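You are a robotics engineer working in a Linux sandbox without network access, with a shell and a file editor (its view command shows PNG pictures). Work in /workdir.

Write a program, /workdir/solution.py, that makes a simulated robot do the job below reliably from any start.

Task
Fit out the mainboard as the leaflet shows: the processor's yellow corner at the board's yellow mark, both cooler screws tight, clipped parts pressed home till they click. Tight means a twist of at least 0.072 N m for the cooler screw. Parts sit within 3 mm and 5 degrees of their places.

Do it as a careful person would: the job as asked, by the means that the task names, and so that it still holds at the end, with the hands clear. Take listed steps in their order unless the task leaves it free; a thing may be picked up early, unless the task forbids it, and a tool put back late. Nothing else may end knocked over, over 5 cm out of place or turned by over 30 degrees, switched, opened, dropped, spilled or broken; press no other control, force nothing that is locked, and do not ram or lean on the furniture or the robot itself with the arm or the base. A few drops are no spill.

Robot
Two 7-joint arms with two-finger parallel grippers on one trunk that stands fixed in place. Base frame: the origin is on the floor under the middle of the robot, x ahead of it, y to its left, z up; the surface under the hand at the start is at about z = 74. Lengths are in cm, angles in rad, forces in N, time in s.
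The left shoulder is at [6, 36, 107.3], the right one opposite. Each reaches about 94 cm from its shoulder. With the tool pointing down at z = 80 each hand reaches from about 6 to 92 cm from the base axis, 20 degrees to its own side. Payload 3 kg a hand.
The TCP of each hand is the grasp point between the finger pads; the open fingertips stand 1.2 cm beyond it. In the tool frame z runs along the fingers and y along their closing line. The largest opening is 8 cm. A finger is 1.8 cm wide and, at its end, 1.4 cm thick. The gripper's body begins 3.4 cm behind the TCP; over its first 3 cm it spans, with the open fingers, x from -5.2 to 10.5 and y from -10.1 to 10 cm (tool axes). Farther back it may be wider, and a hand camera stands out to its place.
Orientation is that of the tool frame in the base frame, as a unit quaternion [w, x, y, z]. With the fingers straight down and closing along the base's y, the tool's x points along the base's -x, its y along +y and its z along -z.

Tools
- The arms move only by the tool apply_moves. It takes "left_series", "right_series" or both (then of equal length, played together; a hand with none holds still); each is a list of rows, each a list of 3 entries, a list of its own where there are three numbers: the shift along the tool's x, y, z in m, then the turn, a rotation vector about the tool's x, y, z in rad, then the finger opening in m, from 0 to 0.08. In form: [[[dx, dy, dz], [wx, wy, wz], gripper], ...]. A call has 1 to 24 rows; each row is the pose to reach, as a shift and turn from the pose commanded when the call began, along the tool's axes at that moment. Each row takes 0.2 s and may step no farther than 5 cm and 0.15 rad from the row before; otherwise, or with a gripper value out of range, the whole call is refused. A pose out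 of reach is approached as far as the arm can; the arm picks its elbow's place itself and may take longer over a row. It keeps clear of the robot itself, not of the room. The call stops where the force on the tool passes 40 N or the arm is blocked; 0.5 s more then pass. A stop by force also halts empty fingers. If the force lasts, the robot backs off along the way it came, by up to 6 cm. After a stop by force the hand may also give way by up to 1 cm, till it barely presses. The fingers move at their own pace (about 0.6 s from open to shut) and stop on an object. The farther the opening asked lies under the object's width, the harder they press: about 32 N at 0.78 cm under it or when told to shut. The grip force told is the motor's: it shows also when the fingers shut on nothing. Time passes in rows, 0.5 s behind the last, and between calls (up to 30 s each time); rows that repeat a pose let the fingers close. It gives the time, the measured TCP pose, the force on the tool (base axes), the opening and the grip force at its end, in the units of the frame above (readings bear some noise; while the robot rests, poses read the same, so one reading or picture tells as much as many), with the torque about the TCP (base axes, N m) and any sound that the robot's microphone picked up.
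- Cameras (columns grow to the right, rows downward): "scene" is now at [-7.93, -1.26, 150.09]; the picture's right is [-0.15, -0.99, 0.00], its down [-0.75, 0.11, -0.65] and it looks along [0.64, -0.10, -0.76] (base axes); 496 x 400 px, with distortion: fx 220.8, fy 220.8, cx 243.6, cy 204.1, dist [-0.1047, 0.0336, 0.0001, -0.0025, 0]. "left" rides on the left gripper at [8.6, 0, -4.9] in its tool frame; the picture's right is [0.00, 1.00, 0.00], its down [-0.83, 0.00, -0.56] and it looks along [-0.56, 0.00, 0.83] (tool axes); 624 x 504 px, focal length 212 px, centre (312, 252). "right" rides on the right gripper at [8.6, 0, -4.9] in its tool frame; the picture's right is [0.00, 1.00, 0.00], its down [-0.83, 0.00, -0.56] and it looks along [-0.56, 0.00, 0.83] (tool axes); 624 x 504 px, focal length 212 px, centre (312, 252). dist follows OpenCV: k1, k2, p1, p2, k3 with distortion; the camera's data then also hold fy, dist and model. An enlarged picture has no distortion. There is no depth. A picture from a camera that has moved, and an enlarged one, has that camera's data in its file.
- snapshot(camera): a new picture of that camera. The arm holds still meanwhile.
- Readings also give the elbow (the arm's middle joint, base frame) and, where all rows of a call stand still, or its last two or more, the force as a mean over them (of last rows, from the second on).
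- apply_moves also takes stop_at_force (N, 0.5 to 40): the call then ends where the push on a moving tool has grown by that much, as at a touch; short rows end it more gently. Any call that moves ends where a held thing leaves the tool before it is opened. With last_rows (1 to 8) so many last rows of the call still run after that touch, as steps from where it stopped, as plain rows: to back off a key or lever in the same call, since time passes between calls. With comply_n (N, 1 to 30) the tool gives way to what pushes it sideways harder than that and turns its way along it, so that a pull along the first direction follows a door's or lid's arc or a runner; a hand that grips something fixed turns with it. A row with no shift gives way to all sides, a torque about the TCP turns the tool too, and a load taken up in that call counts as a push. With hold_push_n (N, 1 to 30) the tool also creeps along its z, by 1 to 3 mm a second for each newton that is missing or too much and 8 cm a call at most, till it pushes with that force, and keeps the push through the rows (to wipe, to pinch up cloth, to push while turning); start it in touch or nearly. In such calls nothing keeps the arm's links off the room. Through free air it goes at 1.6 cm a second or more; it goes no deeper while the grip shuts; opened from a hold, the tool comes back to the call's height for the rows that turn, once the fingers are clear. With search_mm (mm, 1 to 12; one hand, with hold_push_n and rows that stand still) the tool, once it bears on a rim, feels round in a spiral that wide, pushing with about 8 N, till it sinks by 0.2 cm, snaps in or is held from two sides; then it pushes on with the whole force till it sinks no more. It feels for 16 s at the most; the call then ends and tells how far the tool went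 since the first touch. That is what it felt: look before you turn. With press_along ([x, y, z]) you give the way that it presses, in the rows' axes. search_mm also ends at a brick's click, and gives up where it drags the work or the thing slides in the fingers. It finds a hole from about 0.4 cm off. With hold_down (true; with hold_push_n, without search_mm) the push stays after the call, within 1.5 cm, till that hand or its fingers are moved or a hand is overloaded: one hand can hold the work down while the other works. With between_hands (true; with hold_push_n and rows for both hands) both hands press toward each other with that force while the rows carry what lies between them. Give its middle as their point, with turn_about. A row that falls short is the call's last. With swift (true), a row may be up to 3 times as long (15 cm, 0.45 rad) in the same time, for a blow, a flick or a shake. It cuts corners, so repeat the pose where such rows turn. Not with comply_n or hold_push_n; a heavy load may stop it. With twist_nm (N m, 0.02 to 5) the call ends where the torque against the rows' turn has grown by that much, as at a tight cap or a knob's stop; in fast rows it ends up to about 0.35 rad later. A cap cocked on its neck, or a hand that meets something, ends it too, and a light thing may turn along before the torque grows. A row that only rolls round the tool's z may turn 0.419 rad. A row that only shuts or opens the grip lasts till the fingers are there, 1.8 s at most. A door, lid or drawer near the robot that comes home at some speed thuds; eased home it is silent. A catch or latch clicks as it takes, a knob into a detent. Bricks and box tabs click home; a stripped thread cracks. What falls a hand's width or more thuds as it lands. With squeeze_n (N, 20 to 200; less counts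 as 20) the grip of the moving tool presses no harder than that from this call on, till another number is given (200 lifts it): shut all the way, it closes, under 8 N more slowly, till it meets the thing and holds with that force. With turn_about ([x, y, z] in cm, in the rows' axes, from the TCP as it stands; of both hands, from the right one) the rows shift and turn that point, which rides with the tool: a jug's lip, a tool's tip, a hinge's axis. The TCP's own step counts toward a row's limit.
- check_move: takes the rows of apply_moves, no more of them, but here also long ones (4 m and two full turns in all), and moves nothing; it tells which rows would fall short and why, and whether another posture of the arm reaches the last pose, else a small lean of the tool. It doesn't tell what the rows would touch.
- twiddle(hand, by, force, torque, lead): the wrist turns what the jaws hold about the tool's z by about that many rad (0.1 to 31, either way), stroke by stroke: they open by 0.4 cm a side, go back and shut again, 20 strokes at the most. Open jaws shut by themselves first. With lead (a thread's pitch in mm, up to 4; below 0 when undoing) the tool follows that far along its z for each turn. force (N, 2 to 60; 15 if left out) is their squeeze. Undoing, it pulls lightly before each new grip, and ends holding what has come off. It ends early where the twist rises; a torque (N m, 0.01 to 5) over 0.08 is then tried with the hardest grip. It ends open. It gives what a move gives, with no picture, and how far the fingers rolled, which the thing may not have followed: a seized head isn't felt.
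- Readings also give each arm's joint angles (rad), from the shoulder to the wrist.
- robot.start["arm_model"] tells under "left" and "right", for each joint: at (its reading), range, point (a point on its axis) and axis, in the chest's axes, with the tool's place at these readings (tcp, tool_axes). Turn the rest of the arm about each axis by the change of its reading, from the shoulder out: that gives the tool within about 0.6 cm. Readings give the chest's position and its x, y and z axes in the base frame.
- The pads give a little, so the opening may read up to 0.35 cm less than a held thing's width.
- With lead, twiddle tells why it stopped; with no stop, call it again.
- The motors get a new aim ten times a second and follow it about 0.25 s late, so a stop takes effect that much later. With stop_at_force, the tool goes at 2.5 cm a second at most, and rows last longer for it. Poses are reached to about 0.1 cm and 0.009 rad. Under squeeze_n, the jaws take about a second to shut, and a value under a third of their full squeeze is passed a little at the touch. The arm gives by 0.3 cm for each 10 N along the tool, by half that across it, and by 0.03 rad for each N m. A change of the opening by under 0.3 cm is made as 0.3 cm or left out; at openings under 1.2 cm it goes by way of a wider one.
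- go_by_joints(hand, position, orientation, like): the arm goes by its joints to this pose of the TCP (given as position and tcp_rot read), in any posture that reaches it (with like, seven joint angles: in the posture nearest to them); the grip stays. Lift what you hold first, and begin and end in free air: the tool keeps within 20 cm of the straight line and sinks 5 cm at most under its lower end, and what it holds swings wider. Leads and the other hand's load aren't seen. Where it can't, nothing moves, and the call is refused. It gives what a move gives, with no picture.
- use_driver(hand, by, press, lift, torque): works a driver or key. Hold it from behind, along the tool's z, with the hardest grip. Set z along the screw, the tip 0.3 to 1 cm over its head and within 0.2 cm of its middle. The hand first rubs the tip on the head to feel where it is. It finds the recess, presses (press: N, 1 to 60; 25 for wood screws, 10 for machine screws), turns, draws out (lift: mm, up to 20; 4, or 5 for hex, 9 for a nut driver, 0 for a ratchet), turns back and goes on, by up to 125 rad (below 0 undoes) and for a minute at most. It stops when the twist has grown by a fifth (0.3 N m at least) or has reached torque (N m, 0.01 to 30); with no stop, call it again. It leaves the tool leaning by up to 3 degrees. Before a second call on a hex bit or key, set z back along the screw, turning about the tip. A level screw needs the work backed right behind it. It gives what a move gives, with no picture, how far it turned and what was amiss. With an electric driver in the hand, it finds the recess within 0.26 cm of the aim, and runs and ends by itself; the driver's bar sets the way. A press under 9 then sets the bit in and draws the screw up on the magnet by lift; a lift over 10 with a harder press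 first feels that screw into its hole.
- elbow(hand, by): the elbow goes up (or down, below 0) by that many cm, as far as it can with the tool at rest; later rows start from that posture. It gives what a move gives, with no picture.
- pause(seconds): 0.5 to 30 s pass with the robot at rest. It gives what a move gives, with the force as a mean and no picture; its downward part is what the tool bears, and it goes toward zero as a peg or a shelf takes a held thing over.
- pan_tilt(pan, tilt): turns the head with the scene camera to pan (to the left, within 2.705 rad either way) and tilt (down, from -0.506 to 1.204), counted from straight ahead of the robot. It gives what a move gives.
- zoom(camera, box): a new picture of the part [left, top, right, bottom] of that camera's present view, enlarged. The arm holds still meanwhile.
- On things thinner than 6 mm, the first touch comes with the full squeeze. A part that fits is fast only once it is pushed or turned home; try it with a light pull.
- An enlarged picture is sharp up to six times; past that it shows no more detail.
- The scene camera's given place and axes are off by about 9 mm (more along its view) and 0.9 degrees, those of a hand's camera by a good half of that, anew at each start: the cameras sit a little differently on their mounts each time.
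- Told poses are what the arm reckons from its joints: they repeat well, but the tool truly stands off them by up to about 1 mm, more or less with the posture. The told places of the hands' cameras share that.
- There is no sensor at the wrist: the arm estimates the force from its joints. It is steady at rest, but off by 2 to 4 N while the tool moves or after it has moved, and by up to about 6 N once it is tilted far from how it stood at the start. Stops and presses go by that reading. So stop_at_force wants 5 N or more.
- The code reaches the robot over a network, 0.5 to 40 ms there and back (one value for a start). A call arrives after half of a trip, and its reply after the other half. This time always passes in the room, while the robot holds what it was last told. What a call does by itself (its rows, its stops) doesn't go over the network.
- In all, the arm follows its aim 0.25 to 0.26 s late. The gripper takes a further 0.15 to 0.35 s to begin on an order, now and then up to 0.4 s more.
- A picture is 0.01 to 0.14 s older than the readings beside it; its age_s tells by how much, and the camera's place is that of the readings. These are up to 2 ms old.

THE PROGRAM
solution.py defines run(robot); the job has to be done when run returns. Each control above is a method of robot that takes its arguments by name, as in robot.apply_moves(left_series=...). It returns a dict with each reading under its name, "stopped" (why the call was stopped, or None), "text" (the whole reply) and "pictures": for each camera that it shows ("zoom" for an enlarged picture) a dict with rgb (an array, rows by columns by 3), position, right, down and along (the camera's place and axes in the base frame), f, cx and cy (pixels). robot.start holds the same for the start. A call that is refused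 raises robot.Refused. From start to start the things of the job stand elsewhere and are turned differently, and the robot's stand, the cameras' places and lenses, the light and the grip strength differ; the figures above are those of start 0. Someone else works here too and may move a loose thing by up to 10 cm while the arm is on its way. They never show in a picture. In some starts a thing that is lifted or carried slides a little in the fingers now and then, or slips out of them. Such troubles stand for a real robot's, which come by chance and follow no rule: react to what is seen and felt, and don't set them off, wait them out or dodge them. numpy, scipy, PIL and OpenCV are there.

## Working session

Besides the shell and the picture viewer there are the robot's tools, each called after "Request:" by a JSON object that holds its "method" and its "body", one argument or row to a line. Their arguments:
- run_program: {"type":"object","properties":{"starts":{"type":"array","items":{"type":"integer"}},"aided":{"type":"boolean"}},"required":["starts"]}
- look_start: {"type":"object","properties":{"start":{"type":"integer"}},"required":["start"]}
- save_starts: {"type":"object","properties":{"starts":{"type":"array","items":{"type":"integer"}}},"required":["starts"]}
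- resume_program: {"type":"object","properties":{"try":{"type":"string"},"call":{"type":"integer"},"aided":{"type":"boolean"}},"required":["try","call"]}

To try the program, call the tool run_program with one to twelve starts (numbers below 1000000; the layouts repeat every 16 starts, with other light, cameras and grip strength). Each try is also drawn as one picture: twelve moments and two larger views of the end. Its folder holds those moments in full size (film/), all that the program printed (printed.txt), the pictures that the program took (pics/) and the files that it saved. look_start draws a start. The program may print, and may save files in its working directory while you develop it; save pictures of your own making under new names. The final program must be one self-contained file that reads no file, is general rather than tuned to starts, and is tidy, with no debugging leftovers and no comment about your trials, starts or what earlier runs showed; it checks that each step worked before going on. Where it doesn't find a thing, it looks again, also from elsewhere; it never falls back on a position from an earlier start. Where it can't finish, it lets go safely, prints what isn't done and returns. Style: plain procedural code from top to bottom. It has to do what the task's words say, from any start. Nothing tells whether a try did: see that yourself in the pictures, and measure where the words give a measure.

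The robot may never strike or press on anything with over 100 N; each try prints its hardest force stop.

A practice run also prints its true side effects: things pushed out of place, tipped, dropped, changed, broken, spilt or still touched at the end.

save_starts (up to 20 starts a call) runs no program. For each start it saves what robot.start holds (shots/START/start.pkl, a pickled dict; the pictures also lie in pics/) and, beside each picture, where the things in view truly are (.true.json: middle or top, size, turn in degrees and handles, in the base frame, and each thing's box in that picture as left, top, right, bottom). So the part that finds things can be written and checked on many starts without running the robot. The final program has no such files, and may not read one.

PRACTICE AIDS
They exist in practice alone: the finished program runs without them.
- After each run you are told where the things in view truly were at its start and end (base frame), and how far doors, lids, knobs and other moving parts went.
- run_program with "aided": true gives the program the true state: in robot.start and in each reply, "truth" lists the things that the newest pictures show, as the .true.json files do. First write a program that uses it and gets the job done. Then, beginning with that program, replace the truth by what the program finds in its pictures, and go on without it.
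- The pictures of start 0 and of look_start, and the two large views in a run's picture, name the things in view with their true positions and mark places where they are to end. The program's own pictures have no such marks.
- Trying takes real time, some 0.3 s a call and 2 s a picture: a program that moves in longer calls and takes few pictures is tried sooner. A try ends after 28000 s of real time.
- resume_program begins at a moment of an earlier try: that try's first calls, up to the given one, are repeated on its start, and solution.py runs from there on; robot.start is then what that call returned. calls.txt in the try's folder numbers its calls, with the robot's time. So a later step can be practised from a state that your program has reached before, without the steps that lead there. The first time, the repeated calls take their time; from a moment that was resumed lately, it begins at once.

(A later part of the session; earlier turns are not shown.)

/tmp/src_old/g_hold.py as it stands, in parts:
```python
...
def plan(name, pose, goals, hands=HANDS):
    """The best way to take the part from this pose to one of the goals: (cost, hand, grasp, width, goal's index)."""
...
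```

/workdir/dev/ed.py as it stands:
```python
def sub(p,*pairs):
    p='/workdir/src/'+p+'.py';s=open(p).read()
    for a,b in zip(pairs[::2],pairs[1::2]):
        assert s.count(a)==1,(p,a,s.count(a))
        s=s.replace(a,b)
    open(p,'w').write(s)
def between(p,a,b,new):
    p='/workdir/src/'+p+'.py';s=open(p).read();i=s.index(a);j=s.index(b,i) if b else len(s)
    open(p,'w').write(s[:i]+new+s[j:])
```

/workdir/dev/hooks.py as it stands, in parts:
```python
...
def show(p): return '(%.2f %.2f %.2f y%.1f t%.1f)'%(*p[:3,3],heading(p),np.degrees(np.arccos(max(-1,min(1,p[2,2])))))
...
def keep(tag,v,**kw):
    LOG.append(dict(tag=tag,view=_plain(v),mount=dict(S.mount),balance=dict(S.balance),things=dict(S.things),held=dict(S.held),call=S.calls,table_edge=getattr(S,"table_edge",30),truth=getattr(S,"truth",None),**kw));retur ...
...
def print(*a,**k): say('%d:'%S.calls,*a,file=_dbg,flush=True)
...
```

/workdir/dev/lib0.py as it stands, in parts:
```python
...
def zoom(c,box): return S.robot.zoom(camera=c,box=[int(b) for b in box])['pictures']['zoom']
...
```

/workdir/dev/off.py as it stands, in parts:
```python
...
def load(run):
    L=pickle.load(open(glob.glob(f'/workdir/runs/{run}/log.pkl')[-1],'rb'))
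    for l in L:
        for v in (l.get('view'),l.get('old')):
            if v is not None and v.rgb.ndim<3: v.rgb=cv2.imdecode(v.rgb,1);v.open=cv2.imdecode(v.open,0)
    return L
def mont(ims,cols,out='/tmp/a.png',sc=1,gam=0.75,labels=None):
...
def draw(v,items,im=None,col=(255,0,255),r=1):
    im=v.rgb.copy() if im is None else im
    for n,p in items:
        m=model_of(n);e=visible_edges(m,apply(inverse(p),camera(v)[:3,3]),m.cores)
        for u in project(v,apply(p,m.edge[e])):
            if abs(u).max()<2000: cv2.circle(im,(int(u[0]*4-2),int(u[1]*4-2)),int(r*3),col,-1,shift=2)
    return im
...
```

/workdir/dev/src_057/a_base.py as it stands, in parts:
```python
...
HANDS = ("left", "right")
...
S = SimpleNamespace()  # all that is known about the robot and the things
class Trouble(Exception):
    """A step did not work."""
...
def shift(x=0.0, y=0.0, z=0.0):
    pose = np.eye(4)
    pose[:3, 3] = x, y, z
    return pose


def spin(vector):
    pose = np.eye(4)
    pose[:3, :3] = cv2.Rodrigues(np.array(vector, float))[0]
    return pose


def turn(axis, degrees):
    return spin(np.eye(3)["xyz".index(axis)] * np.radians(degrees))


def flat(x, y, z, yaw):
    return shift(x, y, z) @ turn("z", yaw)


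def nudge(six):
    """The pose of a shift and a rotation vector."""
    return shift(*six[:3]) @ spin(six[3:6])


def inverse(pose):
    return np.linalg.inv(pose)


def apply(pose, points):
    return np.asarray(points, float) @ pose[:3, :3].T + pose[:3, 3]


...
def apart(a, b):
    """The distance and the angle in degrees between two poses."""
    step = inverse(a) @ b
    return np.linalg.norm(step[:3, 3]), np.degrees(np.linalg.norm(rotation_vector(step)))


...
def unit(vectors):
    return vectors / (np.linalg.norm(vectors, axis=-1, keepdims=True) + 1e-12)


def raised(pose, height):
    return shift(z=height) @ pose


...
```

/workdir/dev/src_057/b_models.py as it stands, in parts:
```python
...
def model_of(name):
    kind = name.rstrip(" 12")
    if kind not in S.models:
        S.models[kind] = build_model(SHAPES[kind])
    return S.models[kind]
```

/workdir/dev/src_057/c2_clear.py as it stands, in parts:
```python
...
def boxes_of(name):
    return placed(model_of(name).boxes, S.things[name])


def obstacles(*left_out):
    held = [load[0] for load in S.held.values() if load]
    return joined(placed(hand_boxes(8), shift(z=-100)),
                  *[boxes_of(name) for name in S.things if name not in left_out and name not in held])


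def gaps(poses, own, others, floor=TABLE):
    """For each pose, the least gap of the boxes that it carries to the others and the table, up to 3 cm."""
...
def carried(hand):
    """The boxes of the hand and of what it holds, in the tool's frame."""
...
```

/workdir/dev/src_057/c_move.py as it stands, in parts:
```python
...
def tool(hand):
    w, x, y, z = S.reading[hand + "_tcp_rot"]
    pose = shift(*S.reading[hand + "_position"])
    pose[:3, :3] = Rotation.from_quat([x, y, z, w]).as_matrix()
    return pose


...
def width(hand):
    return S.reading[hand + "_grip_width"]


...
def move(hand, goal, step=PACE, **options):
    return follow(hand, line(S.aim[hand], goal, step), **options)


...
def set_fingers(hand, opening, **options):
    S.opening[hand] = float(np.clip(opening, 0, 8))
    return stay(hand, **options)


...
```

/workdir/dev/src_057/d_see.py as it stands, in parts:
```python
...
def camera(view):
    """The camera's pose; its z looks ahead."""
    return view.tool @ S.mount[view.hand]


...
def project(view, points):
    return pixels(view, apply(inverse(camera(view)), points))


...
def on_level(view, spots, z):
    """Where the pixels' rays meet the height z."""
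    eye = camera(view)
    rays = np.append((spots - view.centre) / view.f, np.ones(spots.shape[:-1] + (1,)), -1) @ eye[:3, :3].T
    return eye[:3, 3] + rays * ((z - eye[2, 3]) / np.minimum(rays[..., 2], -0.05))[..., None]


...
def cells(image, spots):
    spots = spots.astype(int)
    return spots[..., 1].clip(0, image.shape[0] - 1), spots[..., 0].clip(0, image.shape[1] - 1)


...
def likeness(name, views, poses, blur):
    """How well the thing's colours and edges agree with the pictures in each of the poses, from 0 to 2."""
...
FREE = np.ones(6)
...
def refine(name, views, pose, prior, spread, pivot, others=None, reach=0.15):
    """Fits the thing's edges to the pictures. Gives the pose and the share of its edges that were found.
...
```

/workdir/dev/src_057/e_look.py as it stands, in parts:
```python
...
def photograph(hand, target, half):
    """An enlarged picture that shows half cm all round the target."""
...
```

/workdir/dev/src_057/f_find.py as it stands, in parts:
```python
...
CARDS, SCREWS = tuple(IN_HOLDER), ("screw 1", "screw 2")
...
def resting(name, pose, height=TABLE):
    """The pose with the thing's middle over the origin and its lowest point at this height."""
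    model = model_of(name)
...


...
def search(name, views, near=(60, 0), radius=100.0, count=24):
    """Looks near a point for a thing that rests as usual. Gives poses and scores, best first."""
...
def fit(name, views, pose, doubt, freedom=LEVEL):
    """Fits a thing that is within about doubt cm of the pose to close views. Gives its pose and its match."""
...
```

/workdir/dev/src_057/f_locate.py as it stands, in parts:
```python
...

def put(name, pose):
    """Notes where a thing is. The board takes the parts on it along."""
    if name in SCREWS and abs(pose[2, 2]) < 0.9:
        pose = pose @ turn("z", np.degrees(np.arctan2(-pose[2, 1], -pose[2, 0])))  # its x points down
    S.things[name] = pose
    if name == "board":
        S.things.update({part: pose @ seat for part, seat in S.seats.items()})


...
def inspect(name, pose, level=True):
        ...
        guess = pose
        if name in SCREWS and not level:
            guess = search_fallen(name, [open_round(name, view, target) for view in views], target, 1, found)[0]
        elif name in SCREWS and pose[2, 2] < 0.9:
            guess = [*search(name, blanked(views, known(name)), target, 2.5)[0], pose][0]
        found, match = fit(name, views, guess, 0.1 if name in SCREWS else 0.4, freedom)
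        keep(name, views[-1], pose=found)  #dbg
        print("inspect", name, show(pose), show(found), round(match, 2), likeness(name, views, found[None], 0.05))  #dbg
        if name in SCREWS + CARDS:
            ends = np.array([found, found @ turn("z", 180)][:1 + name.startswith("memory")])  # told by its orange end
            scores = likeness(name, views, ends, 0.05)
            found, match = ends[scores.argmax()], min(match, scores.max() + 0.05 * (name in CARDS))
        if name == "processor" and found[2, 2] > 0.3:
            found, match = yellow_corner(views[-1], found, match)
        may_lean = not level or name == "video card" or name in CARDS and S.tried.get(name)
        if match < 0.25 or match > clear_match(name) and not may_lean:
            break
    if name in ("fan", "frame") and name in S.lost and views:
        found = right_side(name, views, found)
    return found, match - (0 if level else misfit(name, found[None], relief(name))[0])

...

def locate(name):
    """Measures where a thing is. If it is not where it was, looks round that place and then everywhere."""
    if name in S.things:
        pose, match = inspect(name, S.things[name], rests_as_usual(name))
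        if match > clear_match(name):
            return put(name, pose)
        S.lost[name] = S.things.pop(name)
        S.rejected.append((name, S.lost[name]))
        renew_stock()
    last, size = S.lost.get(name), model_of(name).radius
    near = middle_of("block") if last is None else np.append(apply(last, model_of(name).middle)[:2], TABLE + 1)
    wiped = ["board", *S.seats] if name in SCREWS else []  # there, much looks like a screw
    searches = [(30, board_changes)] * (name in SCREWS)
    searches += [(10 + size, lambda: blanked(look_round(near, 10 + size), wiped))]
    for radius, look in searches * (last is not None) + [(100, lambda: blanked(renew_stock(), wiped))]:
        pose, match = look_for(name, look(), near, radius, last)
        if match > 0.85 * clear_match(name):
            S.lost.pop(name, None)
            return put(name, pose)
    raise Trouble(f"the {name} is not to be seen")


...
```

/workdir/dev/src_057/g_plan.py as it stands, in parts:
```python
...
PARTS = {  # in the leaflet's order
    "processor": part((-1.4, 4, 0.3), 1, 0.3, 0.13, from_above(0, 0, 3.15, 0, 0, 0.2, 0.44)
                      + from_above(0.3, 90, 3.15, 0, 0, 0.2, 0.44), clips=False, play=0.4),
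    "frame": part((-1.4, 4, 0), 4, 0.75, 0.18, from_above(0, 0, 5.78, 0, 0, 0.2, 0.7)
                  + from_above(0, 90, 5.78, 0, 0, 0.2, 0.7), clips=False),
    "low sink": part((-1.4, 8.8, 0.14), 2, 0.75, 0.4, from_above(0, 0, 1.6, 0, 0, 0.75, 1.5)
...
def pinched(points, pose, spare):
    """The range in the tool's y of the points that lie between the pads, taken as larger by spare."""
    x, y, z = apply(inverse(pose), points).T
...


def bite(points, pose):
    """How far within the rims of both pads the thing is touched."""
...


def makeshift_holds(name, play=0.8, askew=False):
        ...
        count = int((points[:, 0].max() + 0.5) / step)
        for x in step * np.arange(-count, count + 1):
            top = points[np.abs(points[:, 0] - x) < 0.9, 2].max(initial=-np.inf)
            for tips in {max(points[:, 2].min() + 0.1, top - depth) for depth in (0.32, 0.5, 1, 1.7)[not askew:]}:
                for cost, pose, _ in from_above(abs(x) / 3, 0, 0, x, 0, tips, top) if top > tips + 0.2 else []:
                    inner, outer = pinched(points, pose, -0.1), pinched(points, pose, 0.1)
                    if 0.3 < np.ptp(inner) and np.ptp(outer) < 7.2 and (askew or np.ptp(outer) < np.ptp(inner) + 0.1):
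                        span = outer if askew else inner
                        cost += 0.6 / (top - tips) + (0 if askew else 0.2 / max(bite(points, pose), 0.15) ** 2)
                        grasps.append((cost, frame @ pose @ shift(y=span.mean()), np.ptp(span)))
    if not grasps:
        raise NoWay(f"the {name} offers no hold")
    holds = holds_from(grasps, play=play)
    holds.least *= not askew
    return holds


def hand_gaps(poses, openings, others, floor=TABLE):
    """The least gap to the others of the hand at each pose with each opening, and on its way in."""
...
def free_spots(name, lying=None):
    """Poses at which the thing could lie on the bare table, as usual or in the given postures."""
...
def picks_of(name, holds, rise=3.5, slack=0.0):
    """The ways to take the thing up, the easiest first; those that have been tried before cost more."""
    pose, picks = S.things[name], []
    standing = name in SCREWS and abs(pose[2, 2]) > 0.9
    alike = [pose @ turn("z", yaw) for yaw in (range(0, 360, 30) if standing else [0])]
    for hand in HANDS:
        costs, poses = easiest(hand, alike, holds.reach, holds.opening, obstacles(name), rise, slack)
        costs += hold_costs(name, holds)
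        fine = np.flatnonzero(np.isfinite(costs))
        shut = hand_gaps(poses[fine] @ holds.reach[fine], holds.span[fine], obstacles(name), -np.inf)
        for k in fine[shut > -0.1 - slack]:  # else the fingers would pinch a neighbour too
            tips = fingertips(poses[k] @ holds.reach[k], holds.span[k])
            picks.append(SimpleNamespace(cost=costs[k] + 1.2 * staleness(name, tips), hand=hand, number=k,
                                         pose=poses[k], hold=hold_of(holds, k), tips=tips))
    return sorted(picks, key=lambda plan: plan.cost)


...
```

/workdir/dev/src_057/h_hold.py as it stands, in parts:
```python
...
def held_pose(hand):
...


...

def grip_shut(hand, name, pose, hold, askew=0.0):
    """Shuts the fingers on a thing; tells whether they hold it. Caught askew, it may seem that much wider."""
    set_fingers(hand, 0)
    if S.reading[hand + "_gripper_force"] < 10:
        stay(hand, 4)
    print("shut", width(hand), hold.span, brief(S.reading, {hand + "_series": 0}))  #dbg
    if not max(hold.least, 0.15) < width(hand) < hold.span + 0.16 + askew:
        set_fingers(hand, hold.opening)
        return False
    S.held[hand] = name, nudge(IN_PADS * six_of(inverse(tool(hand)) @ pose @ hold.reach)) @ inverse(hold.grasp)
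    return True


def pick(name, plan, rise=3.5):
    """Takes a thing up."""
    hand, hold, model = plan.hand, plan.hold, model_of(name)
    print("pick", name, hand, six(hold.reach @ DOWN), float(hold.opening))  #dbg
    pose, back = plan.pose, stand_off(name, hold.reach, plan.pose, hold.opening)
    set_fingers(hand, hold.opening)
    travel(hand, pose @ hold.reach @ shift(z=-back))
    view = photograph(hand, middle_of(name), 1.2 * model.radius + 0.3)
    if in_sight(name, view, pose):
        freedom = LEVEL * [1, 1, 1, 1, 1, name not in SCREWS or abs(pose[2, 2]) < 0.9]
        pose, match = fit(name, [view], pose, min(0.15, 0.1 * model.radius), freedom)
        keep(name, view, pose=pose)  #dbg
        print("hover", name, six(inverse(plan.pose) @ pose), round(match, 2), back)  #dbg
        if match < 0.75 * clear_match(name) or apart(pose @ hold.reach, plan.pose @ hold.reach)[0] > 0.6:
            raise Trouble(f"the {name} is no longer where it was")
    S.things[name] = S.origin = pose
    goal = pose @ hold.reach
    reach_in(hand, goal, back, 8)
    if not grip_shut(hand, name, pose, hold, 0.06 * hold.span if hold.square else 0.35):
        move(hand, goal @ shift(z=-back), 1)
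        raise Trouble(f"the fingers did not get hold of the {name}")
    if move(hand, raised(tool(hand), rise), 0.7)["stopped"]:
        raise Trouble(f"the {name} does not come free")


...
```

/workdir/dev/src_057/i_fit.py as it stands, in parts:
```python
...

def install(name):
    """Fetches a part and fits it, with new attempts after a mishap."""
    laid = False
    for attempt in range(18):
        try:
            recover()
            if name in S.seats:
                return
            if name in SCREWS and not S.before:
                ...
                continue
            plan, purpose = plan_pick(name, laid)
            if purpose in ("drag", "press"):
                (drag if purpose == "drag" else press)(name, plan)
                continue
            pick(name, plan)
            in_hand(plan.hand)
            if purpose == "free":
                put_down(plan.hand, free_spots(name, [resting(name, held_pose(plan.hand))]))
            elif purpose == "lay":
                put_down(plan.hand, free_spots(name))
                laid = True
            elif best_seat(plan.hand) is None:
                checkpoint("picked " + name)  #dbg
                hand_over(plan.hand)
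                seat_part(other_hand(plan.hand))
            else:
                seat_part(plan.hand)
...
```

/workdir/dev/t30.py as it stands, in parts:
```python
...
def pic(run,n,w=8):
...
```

View /tmp/a.png

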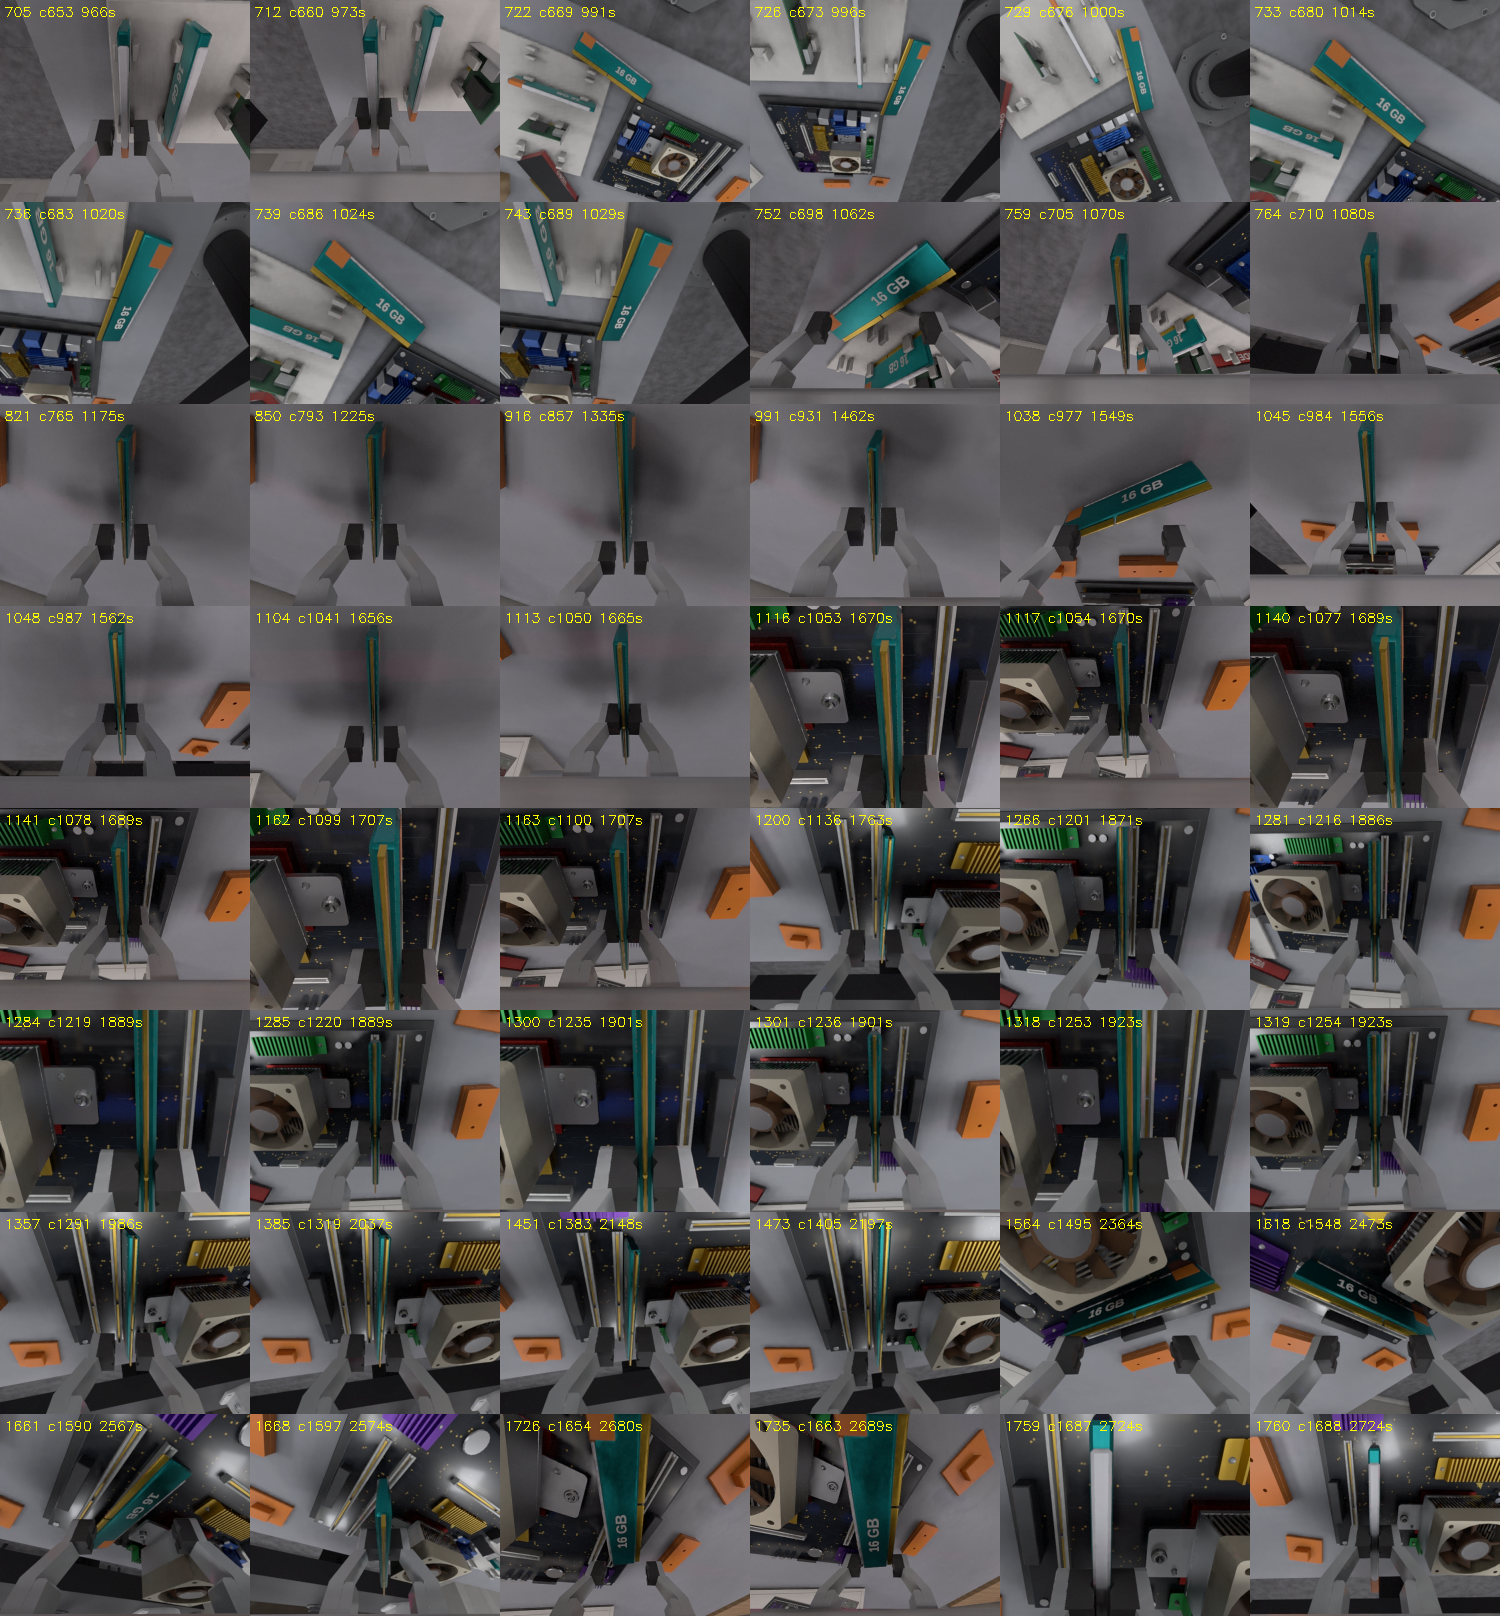

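```bash
cd /workdir && grep -n -A38 "^def likeness" src/*.py | cut -d- -f3- | cut -c1-130; grep -n -A12 "^def jiggled" src/f_find.py; grep -n -A12 "^def resting" src/f_find.py; grep -n -A6 '"memory":' src/b_models.py; grep -n -A5 "^def known" src/*.py; sed -n 8,22p src/f_find.py
cat > dev/t31.py <<'EOF'
__name__='x';exec(open('/workdir/dev/t30.py').read())
S.things={};S.held=dict.fromkeys(HANDS);S.tried={};S.seats={}
H,_,H2,_=pickle.load(open('/tmp/p350.pkl','rb'))
cases=[(R,750,767,6.5,1.1,[H]),(R,1472,1479,6,2.3,[H2,flat(63,-21,74,-90)]),(R,1316,1323,1.4,.55,[H2,flat(63,-21,74,-90)]),('057_start337',705,712,1.4,.55,[flat(57.2,-25,74,-90)]),('057_start337',752,759,6,.55,[flat(57.2,-25,74,-90)])]
ims=[]
for run,a,b,wa,wb,Hs in cases:
    va,vb=pic(run,a,wa),pic(run,b,wb)
    P,m=max((fit('holder',[va],h,.6) for h in Hs),key=lambda f:f[1])
    up=raised(P,3.5);piv=vb.tool
    t=time.time()
    st=refine('holder',[vb],P,P,np.array([.2,.2,.05,.003,.003,.03]),piv,None,.4)
    starts=[piv@nudge(np.append([0,0,0],r))@inverse(piv)@up for r in [(0,0,0)]+list(np.random.default_rng(0).normal(size=(12,3))*[.1,.1,.1])]
    al=max((refine('holder',[vb],s,s,np.array([.3,.3,.3,.1,.1,.1]),piv,None,.6) for s in starts),key=lambda f:f[1])
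    print(a,show(P),'before %.2f static %.2f along %.2f'%(m,st[1],al[1]),'likeness',likeness('holder',[va],P[None],.3),likeness('holder',[vb],np.array([P,up,al[0]]),.3),'%.1fs'%(time.time()-t))
    ims+=[draw(va,[('holder',P)]),draw(vb,[('holder',al[0])],draw(vb,[('holder',st[0])]),(0,255,0))]
mont(ims,4,sc=.6)
EOF
python3 dev/t31.py
```

```text
src/d_see.py:85:def likeness(name, views, poses, blur):
    """How well the thing's colours and edges agree with the pictures in each of the poses, from 0 to 2."""
    if len(poses) > 8000:
        return np.concatenate([likeness(name, views, half, blur) for half in np.array_split(poses, 2)])
    model = model_of(name)
    sums = np.zeros((len(poses), 4))
    for view in views:
        local = inverse(camera(view)) @ poses
        middles = local[:, :3, :3] @ model.middle + local[:, :3, 3]
        reach = model.radius * view.f / np.maximum(middles[:, 2:], 3)
        shown = in_picture(view, pixels(view, middles), -0.5 * reach) & (middles[:, 2] > 3)
        if not shown.any():
            continue
        level = int(np.clip(np.round(np.log2(blur * view.f / np.median(middles[shown, 2]))), 0, 5))
        sights = (np.einsum("ni,nij->nj", -middles, local[:, :3, :3]) @ SIGHTS.T).argmax(1)
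        for sight in np.unique(sights[shown]):
            these = np.flatnonzero(shown & (sights == sight))
            axes, origin = local[these, :3, :3].transpose(0, 2, 1), local[these, None, :3, 3]
            edges, faces = (points[:70 if len(poses) > 3000 else None] for points in model.sketch[sight])
            spots = pixels(view, model.face[faces] @ axes + origin)
            seen = in_picture(view, spots)
            sums[these, 0] += (look_up(view, level, spots, model.colour[faces]) * seen).sum(1) / max(len(faces), 1)
            sums[these, 1] += seen.sum(1) / max(len(faces), 1)
            points = model.edge[edges] @ axes + origin
            spots = pixels(view, points)
            u, v = np.moveaxis(pixels(view, points + 0.01 * model.tangent[edges] @ axes) - spots, -1, 0)
            seen = in_picture(view, spots)
            agree = (v * v - u * u) * look_up(view, level, spots, -2) - 2 * u * v * look_up(view, level, spots, -1)
            sums[these, 2] += (agree / (u * u + v * v + 1e-9) * seen).mean(1)
            sums[these, 3] += seen.mean(1)
    return sums[:, 0] / np.maximum(sums[:, 1], 0.8) + sums[:, 2] / np.maximum(sums[:, 3], 0.8)


LEVEL = np.array([1, 1, 0, 0, 0, 1])  # the freedom of a thing that rests on the table
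FREE = np.ones(6)


def jiggled(name, poses, count, blur, freedom):
    """For each pose, itself and others near it."""
93:def resting(name, pose, height=TABLE):
94-    """The pose with the thing's middle over the origin and its lowest point at this height."""
95-    model = model_of(name)
96-    return shift(*-apply(pose, model.middle)[:2], height - apply(pose, model.edge)[:, 2].min()) @ pose
97-
98-
99-def tumbled(name, last):
100-    """Postures in which a thing may have landed: as it last was or on any side, aslant, on top of things."""
101-    sides = [np.eye(4), turn("x", 180), turn("x", 90), turn("x", -90), turn("y", 90), turn("y", -90)]
102-    depths = np.repeat(model_of(name).half[::-1], 2)
103-    sides = [side for side, depth in zip(sides, depths) if depth < 2.1 * depths.min()]
104-    sides += [last] * (len(sides) // 2)
105-    if name == "network card":
68:    "memory": (box("gold", 0.07, 6.665, (0, 0.55)) + box("teal", 0.33, 6.55, (0.55, 3.33))
69-               + box(None, 0.29, (-5.85, 4.5), (3.33, 3.42)) + box("orange", 0.35, (4.5, 6.5), (2, 3.5))),
70-    "network card": (
71-        box("gold", 1.11, 0.08, (0, 0.56)) + box("green", (-2.54, 4.5), 0.08, (0.56, 5))
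72-        + box(None, (-2.66, -2.54), (-1.3, 0.1), (0.46, 6)) + box("dark", (0.5, 3.07), (-0.68, -0.08), (1.6, 4.2))
73-        + box(None, (-2.45, -0.64), (-0.68, -0.08), (2.35, 3.97))),
74-    "video card": (
src/f_find.py:151:def known(*left_out):
src/f_find.py-152-    return [name for name in S.things if name not in left_out and name not in [h[0] for h in S.held.values() if h]]
src/f_find.py-153-
src/f_find.py-154-
src/f_find.py-155-def find_holder(views):
src/f_find.py-156-    """Finds the card holder by the memory sticks in it, and takes the cards to stand in their places."""
    "processor": [shift(z=TABLE + 1.5)],
    "driver": [shift(z=TABLE + 0.65)],
    "screw": [shift(z=TABLE + 0.17) @ turn("y", 75)],
    "memory": [UPRIGHT_CARD],
    "network card": [UPRIGHT_CARD],
    "video card": [UPRIGHT_CARD] + [shift(z=TABLE + 0.4 + 1.9 * np.sin(np.radians(abs(lean)))) @ turn("x", lean)
                                    for lean in (25, 50, 70, 90, 90, 90)],
}
ON_TABLE = {"screw": POSTURES["screw"], "video card": [shift(z=TABLE + 1.97) @ turn("x", 90)], "memory": [],
            "network card": []}  # how a thing is laid on the bare table, if not upright
IN_HOLDER = {"memory 1": flat(-1, -10.4, 0.6, -90), "memory 2": flat(-1, -6, 0.6, -90),
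             "network card": shift(-1.4, 0.64, 0.6), "video card": shift(-2.4, 8.66, 0.6)}
IN_STAND = shift(4.2, 0, 0.65)
CARDS, SCREWS = tuple(IN_HOLDER), ("screw 1", "screw 2")

750 (62.89 -31.62 73.98 y-77.1 t0.0) before 0.46 static 0.21 along 0.33 likeness [0.506] [0.056 0.136 0.191] 0.3s
1472 (60.95 -25.69 74.00 y-81.4 t0.0) before 0.36 static 0.32 along 0.44 likeness [0.562] [0.258 0.189 0.332] 0.3s
1316 (60.96 -26.19 73.97 y-81.5 t0.0) before 0.37 static 0.44 along 0.24 likeness [0.317] [0.427 0.239 0.23 ] 0.3s
705 (56.65 -25.51 73.99 y-90.3 t0.0) before 0.43 static 0.38 along 0.24 likeness [0.456] [0.43  0.199 0.256] 0.2s
752 (57.03 -25.35 73.99 y-90.4 t0.0) before 0.39 static 0.34 along 0.55 likeness [0.646] [0.501 0.316 0.333] 0.2s
```

View /tmp/a.png

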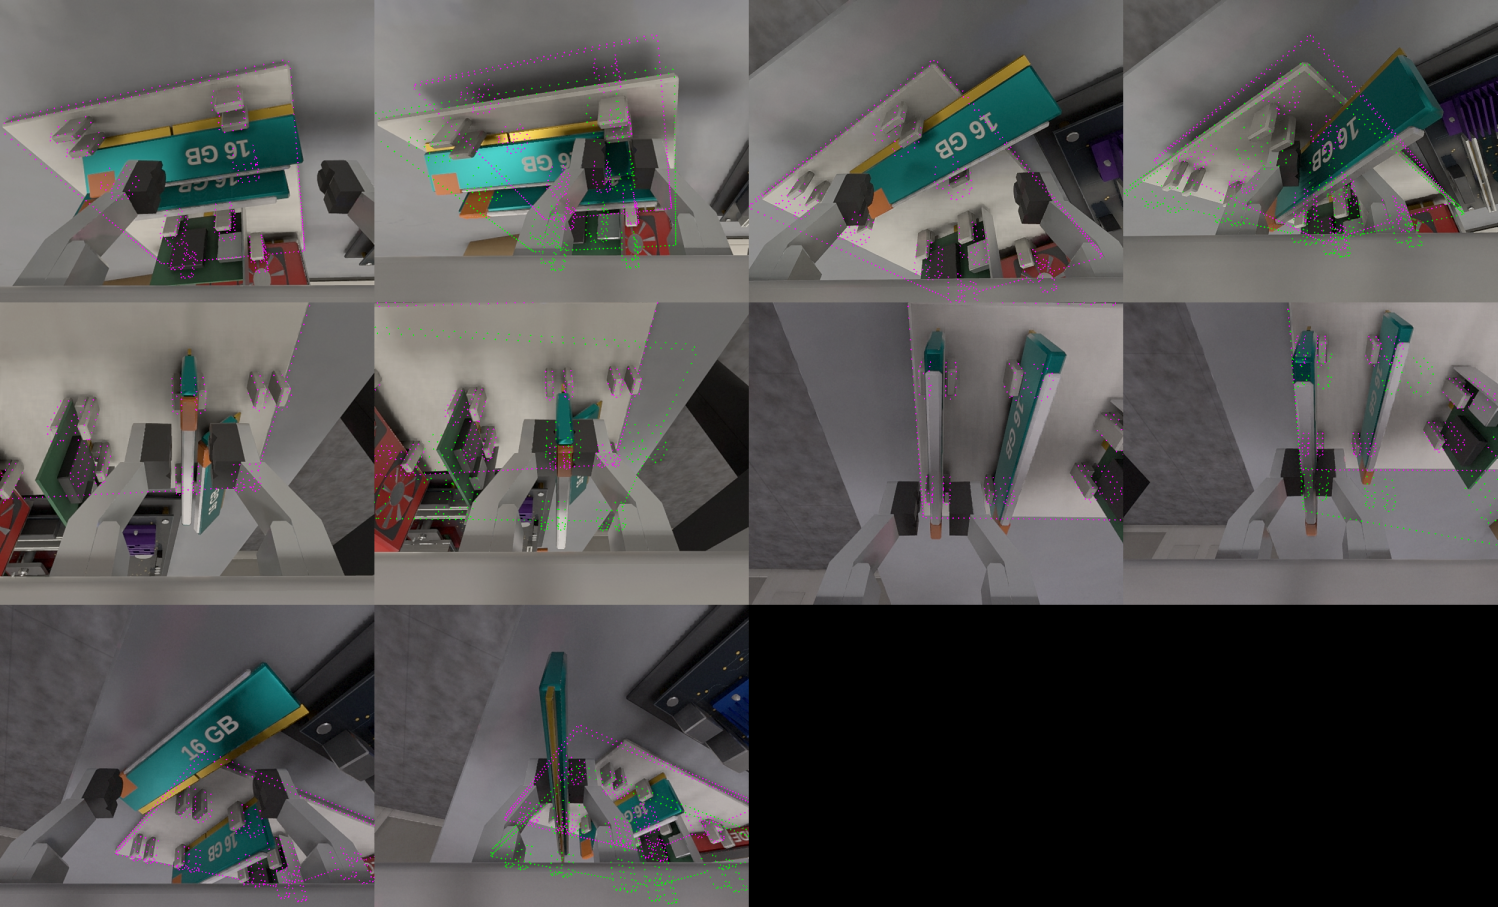

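```bash
cd /workdir
python3 - <<'EOF'
exec(open('dev/ed.py').read())
sub('g_plan','''                        cost += 0.6 / (top - tips) + (0 if askew else 0.2 / max(bite(points, pose), 0.15) ** 2)
''','''                        cost += 0.6 / (top - tips)
                        cost += 0.7 * np.ptp(span) if askew else 0.2 / max(bite(points, pose), 0.15) ** 2
''')
sub('g_plan','''        shut = hand_gaps(poses[fine] @ holds.reach[fine], holds.span[fine], obstacles(name), -np.inf)
''','''        narrowest = np.where(holds.least == 0, np.minimum(holds.span, 2 * model_of(name).half.min()), holds.span)
        shut = np.min([hand_gaps(poses[fine] @ holds.reach[fine], spans[fine], obstacles(name), -np.inf)
                       for spans in np.unique(np.linspace(narrowest, holds.span, 3), axis=0)], 0)
''')
sub('h_hold','''def grip_shut(hand''','''def squared(name, grip, span):
    """The grip on a thing that was caught askew: turned square to the pads, if that suits the span better."""
    model, options = model_of(name), []
    for axis in [np.eye(3)[1], *(grip[:3, :3] * np.where(grip[1, :3] < 0, -1, 1)).T]:
        angle = np.arccos(min(axis[1], 1))
        turned = shift(z=0.6) @ spin(angle * unit(np.cross(axis, [0, 1, 0]))) @ shift(z=-0.6) @ grip
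        ends = pinched(np.vstack([model.face, model.edge]), inverse(turned), 0)
        options.append((abs(np.ptp(ends) - span - 0.1) + 0.3 * angle, shift(y=-ends.mean()) @ turned))
    return min(options, key=lambda option: option[0])[1]


def grip_shut(hand''')
sub('h_hold','''@ inverse(hold.grasp)
    return True

''','''@ inverse(hold.grasp)
    if hold.least == 0:
        S.held[hand] = name, squared(name, S.held[hand][1], width(hand))
    return True


def lift(hand, rise):
    """Raises the held thing. Tells whether it has come free, and without the card holder if it had fallen on that."""
    place, again = tool(hand)[:3, 3], len(S.tried.get(S.held[hand][0], [])) > 1
    watched = again and gaps([tool(hand)], carried(hand), boxes_of("holder"), -np.inf)[0] < 0.7
    views = [photograph(hand, place, 8)] if watched else []
    if move(hand, raised(tool(hand), rise), 0.7)["stopped"]:
        return False
    if not watched:
        return True
    views.append(photograph(hand, place, 8))
    pose = fit("holder", views[:1], S.things["holder"], 0.6)[0]
    before, after = (likeness("holder", [view], pose[None], 0.3)[0] for view in views)
    print("holder", round(before, 2), round(after, 2), keep("h0", views[0], pose=pose) and keep("h1", views[1], pose=pose) and "")  #dbg
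    return after > 0.6 * before - 0.03

''')
sub('h_hold','''    if move(hand, raised(tool(hand), rise), 0.7)["stopped"]:
        raise Trouble(f"the {name} does not come free")
''','''    if not lift(hand, rise):
        move(hand, goal, 0.5, stop_at_force=6)
        S.held[hand], S.doubt = None, True
        set_fingers(hand, hold.opening)
        move(hand, goal @ shift(z=-back), 1)
        raise Trouble(f"the {name} does not come free")
''')
sub('f_locate','''def put(name, pose):''','''def right_way_round(name, views, pose):
    """The pose of a memory stick by its colours; its outline is alike either way round and either way up."""
    flips = [shift(), shift(z=3.5) @ turn("y", 180)][:1 + (name in S.tried)]
    ways = np.array([pose @ turn("z", yaw) @ flip for flip in flips for yaw in (0, 180)])
    return ways[likeness(name, views, ways, 0.05).argmax()]


def put(name, pose):''')
sub('f_locate','''        if name in SCREWS + CARDS:
            ends = np.array([found, found @ turn("z", 180)][:1 + name.startswith("memory")])  # told by its orange end
            scores = likeness(name, views, ends, 0.05)
            found, match = ends[scores.argmax()], min(match, scores.max() + 0.05 * (name in CARDS))
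''','''        if name.startswith("memory"):
            fitted, found = found, right_way_round(name, views, found)
            if found[:3, 2] @ fitted[:3, 2] < 0:
                found, match = fit(name, views, found, 0.2, freedom)
        if name in SCREWS + CARDS:
            match = min(match, likeness(name, views, found[None], 0.05)[0] + 0.05 * (name in CARDS))
''')
sub('i_fit','''def install(name):''','''def toppling(hand):
    """The postures in which to set a freed part down: as it is held, but a card on edge so that it falls flat."""
    name, along = S.held[hand][0], np.cross([0, 0, 1], tool(hand)[:3, 1])
    leans = (-0.3, 0.3) if name in CARDS and width(hand) < 1 else (0,)
    return [resting(name, spin(lean * along) @ held_pose(hand)) for lean in leans]


def swap_sticks():
    """If the first memory stick has fallen against the second, that one goes first. Tells whether it does."""
    first, second = CARDS[:2]
    if first not in S.tried or second in S.tried or second not in S.things \\
            or gaps([S.things[first]], model_of(first).boxes, boxes_of(second), -np.inf)[0] > 2 \\
            or not picks_of(second, PARTS[second].holds):
        return False
    S.things[first], S.things[second] = S.things[second], S.things[first]
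    S.tried[second] = S.tried.pop(first)
    print("swapped")  #dbg
    return True


def install(name):''')
sub('i_fit','''            locate(name)
            seat = None''','''            locate(name)
            if name == "memory 1" and swap_sticks():
                continue
            seat = None''')
sub('i_fit','''free_spots(name, [resting(name, held_pose(plan.hand))]))
            elif''','''free_spots(name, toppling(plan.hand)))
            elif''')
EOF
cat > dev/t32.py <<'EOF'
__name__='x';exec(open('/workdir/dev/t30.py').read())
S.things={};S.held=dict.fromkeys(HANDS);S.tried={'memory 1':[1]};S.seats={}
# flips on the upside-down stick of 337
R='057_start337'
import os
fs=sorted(int(os.path.basename(f).split('_')[0]) for f in glob.glob(f'/workdir/runs/{R}/pics/*zoom.png'))
ims=[]
for n in [f for f in fs if 800<f<822][-3:]+[f for f in fs if 836<f<850][-3:]+[f for f in fs if 900<f<916][-2:]:
    v=pic(R,n);v.hand='right'
    c=on_level(v,np.array([[312,252.]]),75.75)[0]
    ps,sc=search('memory',[v],c,4,count=64)
    if not len(ps): continue
    p,m=fit('memory 1',[v],ps[0],.4,FREE)
    ways=np.array([p@turn('z',y)@f for f in (shift(),shift(z=3.5)@turn('y',180)) for y in (0,180)])
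    q=right_way_round('memory 1',[v],p);q2,m2=fit('memory 1',[v],q,.2,FREE)
    print(n,show(p),round(m,2),likeness('memory 1',[v],ways,.05),likeness('memory 1',[v],ways,.12),show(q2),round(m2,2),likeness('memory 1',[v],q2[None],.05))
    ims.append(draw(v,[('memory 1',q2)]))
mont(ims,4,sc=.6)
EOF
python3 dev/t32.py
```

```text
813 (58.26 32.37 74.09 y119.2 t11.5) 0.76 [0.713 0.871 0.871 0.719] [0.691 0.908 0.948 0.856] (57.71 32.74 77.56 y-60.9 t168.8) 0.75 [0.862]
816 (56.79 32.33 73.69 y118.7 t0.9) 0.86 [1.043 1.093 0.96  0.897] [1.15  1.178 1.181 1.138] (56.81 32.33 73.67 y-61.5 t1.1) 0.79 [1.09]
821 (56.66 30.90 72.36 y119.1 t16.2) 0.63 [0.365 0.511 0.869 0.793] [0.439 0.525 0.909 0.849] (55.98 31.33 75.81 y-60.6 t170.4) 0.62 [0.913]
839 (56.83 32.31 73.67 y-62.1 t1.7) 0.79 [1.122 1.075 0.879 0.893] [1.174 1.16  1.115 1.133] (56.82 32.31 73.67 y-61.8 t1.4) 0.79 [1.12]
842 (55.28 30.75 74.29 y118.9 t9.4) 0.68 [0.856 0.798 0.854 0.694] [0.737 0.795 0.907 0.89 ] (55.00 30.56 73.87 y120.0 t9.3) 0.52 [0.662]
845 (56.82 32.32 73.65 y118.0 t1.4) 0.83 [1.059 1.11  0.978 0.912] [1.156 1.191 1.183 1.139] (56.84 32.32 73.64 y-62.0 t1.5) 0.77 [1.106]
907 (55.05 31.06 74.01 y118.7 t8.9) 0.58 [0.754 0.266 0.612 0.474] [0.8   0.372 0.702 0.573] (55.04 31.08 73.90 y118.9 t8.3) 0.55 [0.837]
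910 (56.85 32.26 73.63 y-61.6 t2.7) 0.72 [1.024 0.987 0.786 0.85 ] [1.173 1.146 1.028 1.087] (56.85 32.26 73.62 y-61.7 t2.7) 0.71 [1.029]
```

View /tmp/a.png

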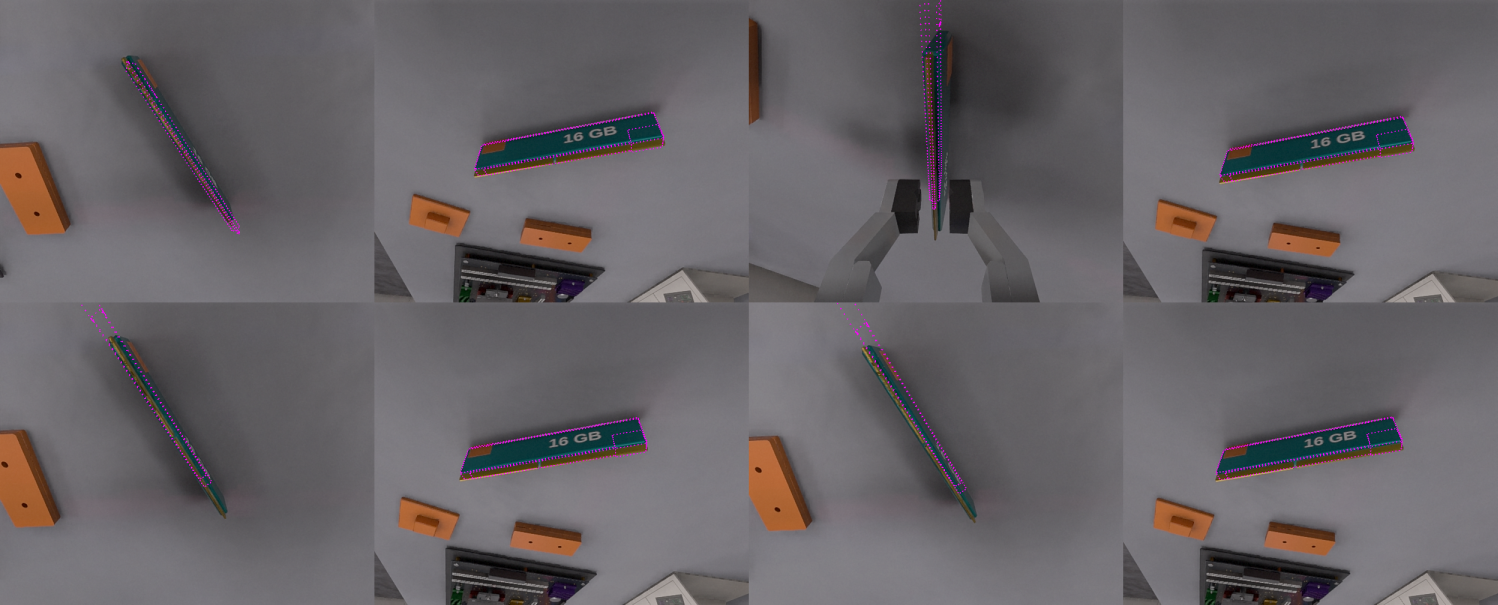

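```bash
cd /workdir && grep -n -A4 "^def cells" src/d_see.py && python3 - <<'EOF'
exec(open('dev/ed.py').read())
sub('f_locate','''    """The pose of a memory stick by its colours; its outline is alike either way round and either way up."""
''','''    """The pose of a memory stick by its orange corner; its outline is alike either way round and either way up."""
''')
sub('f_locate','''    return ways[likeness(name, views, ways, 0.05).argmax()]
''','''    scores = likeness(name, views, ways, 0.05)
    for view in views:
        image = cv2.GaussianBlur(view.rgb.astype(np.float32), (0, 0), 2) * S.balance[view.hand]
        for k, way in enumerate(ways):
            facing = unit(apply(inverse(way), camera(view)[:3, 3]))[0]
            corner = apply(way, [(0.35 * np.sign(facing), y, z) for y in (5, 5.5, 6) for z in (2.3, 2.6, 2.9)])
            red, green, _ = image[cells(image, project(view, corner))].T
            scores[k] += 2 * abs(facing) * np.mean((red - green) / (red + green + 10))
    print("ways", scores)  #dbg
    return ways[scores.argmax()]
''')
EOF
python3 dev/t32.py | cut -c1-200
cat > dev/t33.py <<'EOF'
# logged memory inspections: does the new test keep / correct the logged choice?
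exec(open('/workdir/dev/off.py').read())
import builtins
n=0;bad=[];ims=[]
for run in sorted(glob.glob('/workdir/runs/04[35]_*')+glob.glob('/workdir/runs/050_*')):
    try: L=load(run.split('/')[-1])
    except Exception: continue
    for i,l in enumerate(L):
        if l['tag'].startswith('memory') and 'pose' in l and l['view'].width>7:
            S.mount,S.balance=l['mount'],l['balance'];v=l['view'];v.maps=[]
            if likeness('memory 1',[v],np.array([l['pose'],l['pose']@turn('z',180)]),.05).max()<.7: continue
            ends=np.array([l['pose'],l['pose']@turn('z',180)]);old=ends[likeness('memory 1',[v],ends,.05).argmax()]
            for tried in ({},{'memory 1':[1]}):
                S.tried=tried;print=lambda*a:0;q=right_way_round('memory 1',[v],l['pose']);print=builtins.print;n+=1
                if apart(q,old)[1]>5: bad.append((run[-12:],i,bool(tried),show(old),show(q)));ims.append(draw(v,[('memory 1',q)]))
print(n,len(bad));[print(b) for b in bad[:24]]
if ims: mont(ims[:24],6,'/tmp/b.png',sc=.42,labels=[b[:3] for b in bad])
EOF
timeout 400 python3 dev/t33.py
```

```text
75:def cells(image, spots):
76-    spots = spots.astype(int)
77-    return spots[..., 1].clip(0, image.shape[0] - 1), spots[..., 0].clip(0, image.shape[1] - 1)
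78-
79-
ways [0.706 0.868 0.862 0.713]
813 (58.26 32.37 74.09 y119.2 t11.5) 0.76 [0.713 0.871 0.871 0.719] [0.691 0.908 0.948 0.856] (58.19 32.03 73.40 y-60.9 t13.7) 0.71 [0.86]
ways [0.376 0.416 1.377 0.319]
816 (56.79 32.33 73.69 y118.7 t0.9) 0.86 [1.043 1.093 0.96  0.897] [1.15  1.178 1.181 1.138] (56.82 32.40 77.36 y-61.7 t178.8) 0.76 [1.369]
ways [0.372 0.743 0.837 0.676]
821 (55.82 30.81 72.69 y118.1 t11.5) 0.58 [0.37  0.78  0.835 0.723] [0.475 0.838 0.944 0.844] (55.98 31.37 75.95 y-61.7 t169.3) 0.54 [0.979]
ways [0.401 0.432 0.282 1.365]
839 (56.85 32.30 73.63 y-62.7 t2.2) 0.78 [1.133 1.124 0.896 0.935] [1.183 1.203 1.106 1.149] (56.85 32.40 77.36 y-62.1 t178.3) 0.79 [1.299]
ways [0.77  0.536 0.582 0.549]
842 (54.53 30.09 72.30 y118.7 t10.6) 0.54 [0.769 0.546 0.581 0.56 ] [0.898 0.684 0.799 0.774] (54.47 30.02 72.06 y118.6 t10.7) 0.65 [0.757]
ways [0.392 0.405 0.336 1.395]
845 (56.85 32.31 73.61 y-62.5 t2.0) 0.74 [1.096 1.064 0.913 0.982] [1.189 1.164 1.145 1.186] (56.88 32.40 77.33 y-62.1 t178.4) 0.76 [1.33]
ways [0.802 0.26  0.453 0.48 ]
907 (55.05 31.05 73.96 y118.7 t8.9) 0.57 [0.802 0.26  0.453 0.48 ] [0.806 0.367 0.549 0.578] (55.10 31.11 74.09 y118.6 t9.8) 0.58 [0.629]
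ways [0.397 0.38  1.378 0.349]
910 (56.82 32.31 73.68 y118.5 t1.0) 0.85 [1.054 1.072 0.966 0.915] [1.151 1.172 1.201 1.134] (56.85 32.38 77.34 y-61.8 t178.7) 0.76 [1.336]
76 4
('043_start246', 141, False, '(50.63 -26.54 74.27 y-92.7 t105.7)', '(50.63 -26.54 74.27 y87.3 t105.7)')
('043_start246', 141, True, '(50.63 -26.54 74.27 y-92.7 t105.7)', '(50.63 -26.54 74.27 y87.3 t105.7)')
('043_start246', 155, False, '(49.40 -26.07 74.76 y-94.4 t7.2)', '(49.40 -26.07 74.76 y85.6 t7.2)')
('043_start246', 155, True, '(49.40 -26.07 74.76 y-94.4 t7.2)', '(49.40 -26.07 74.76 y85.6 t7.2)')
```

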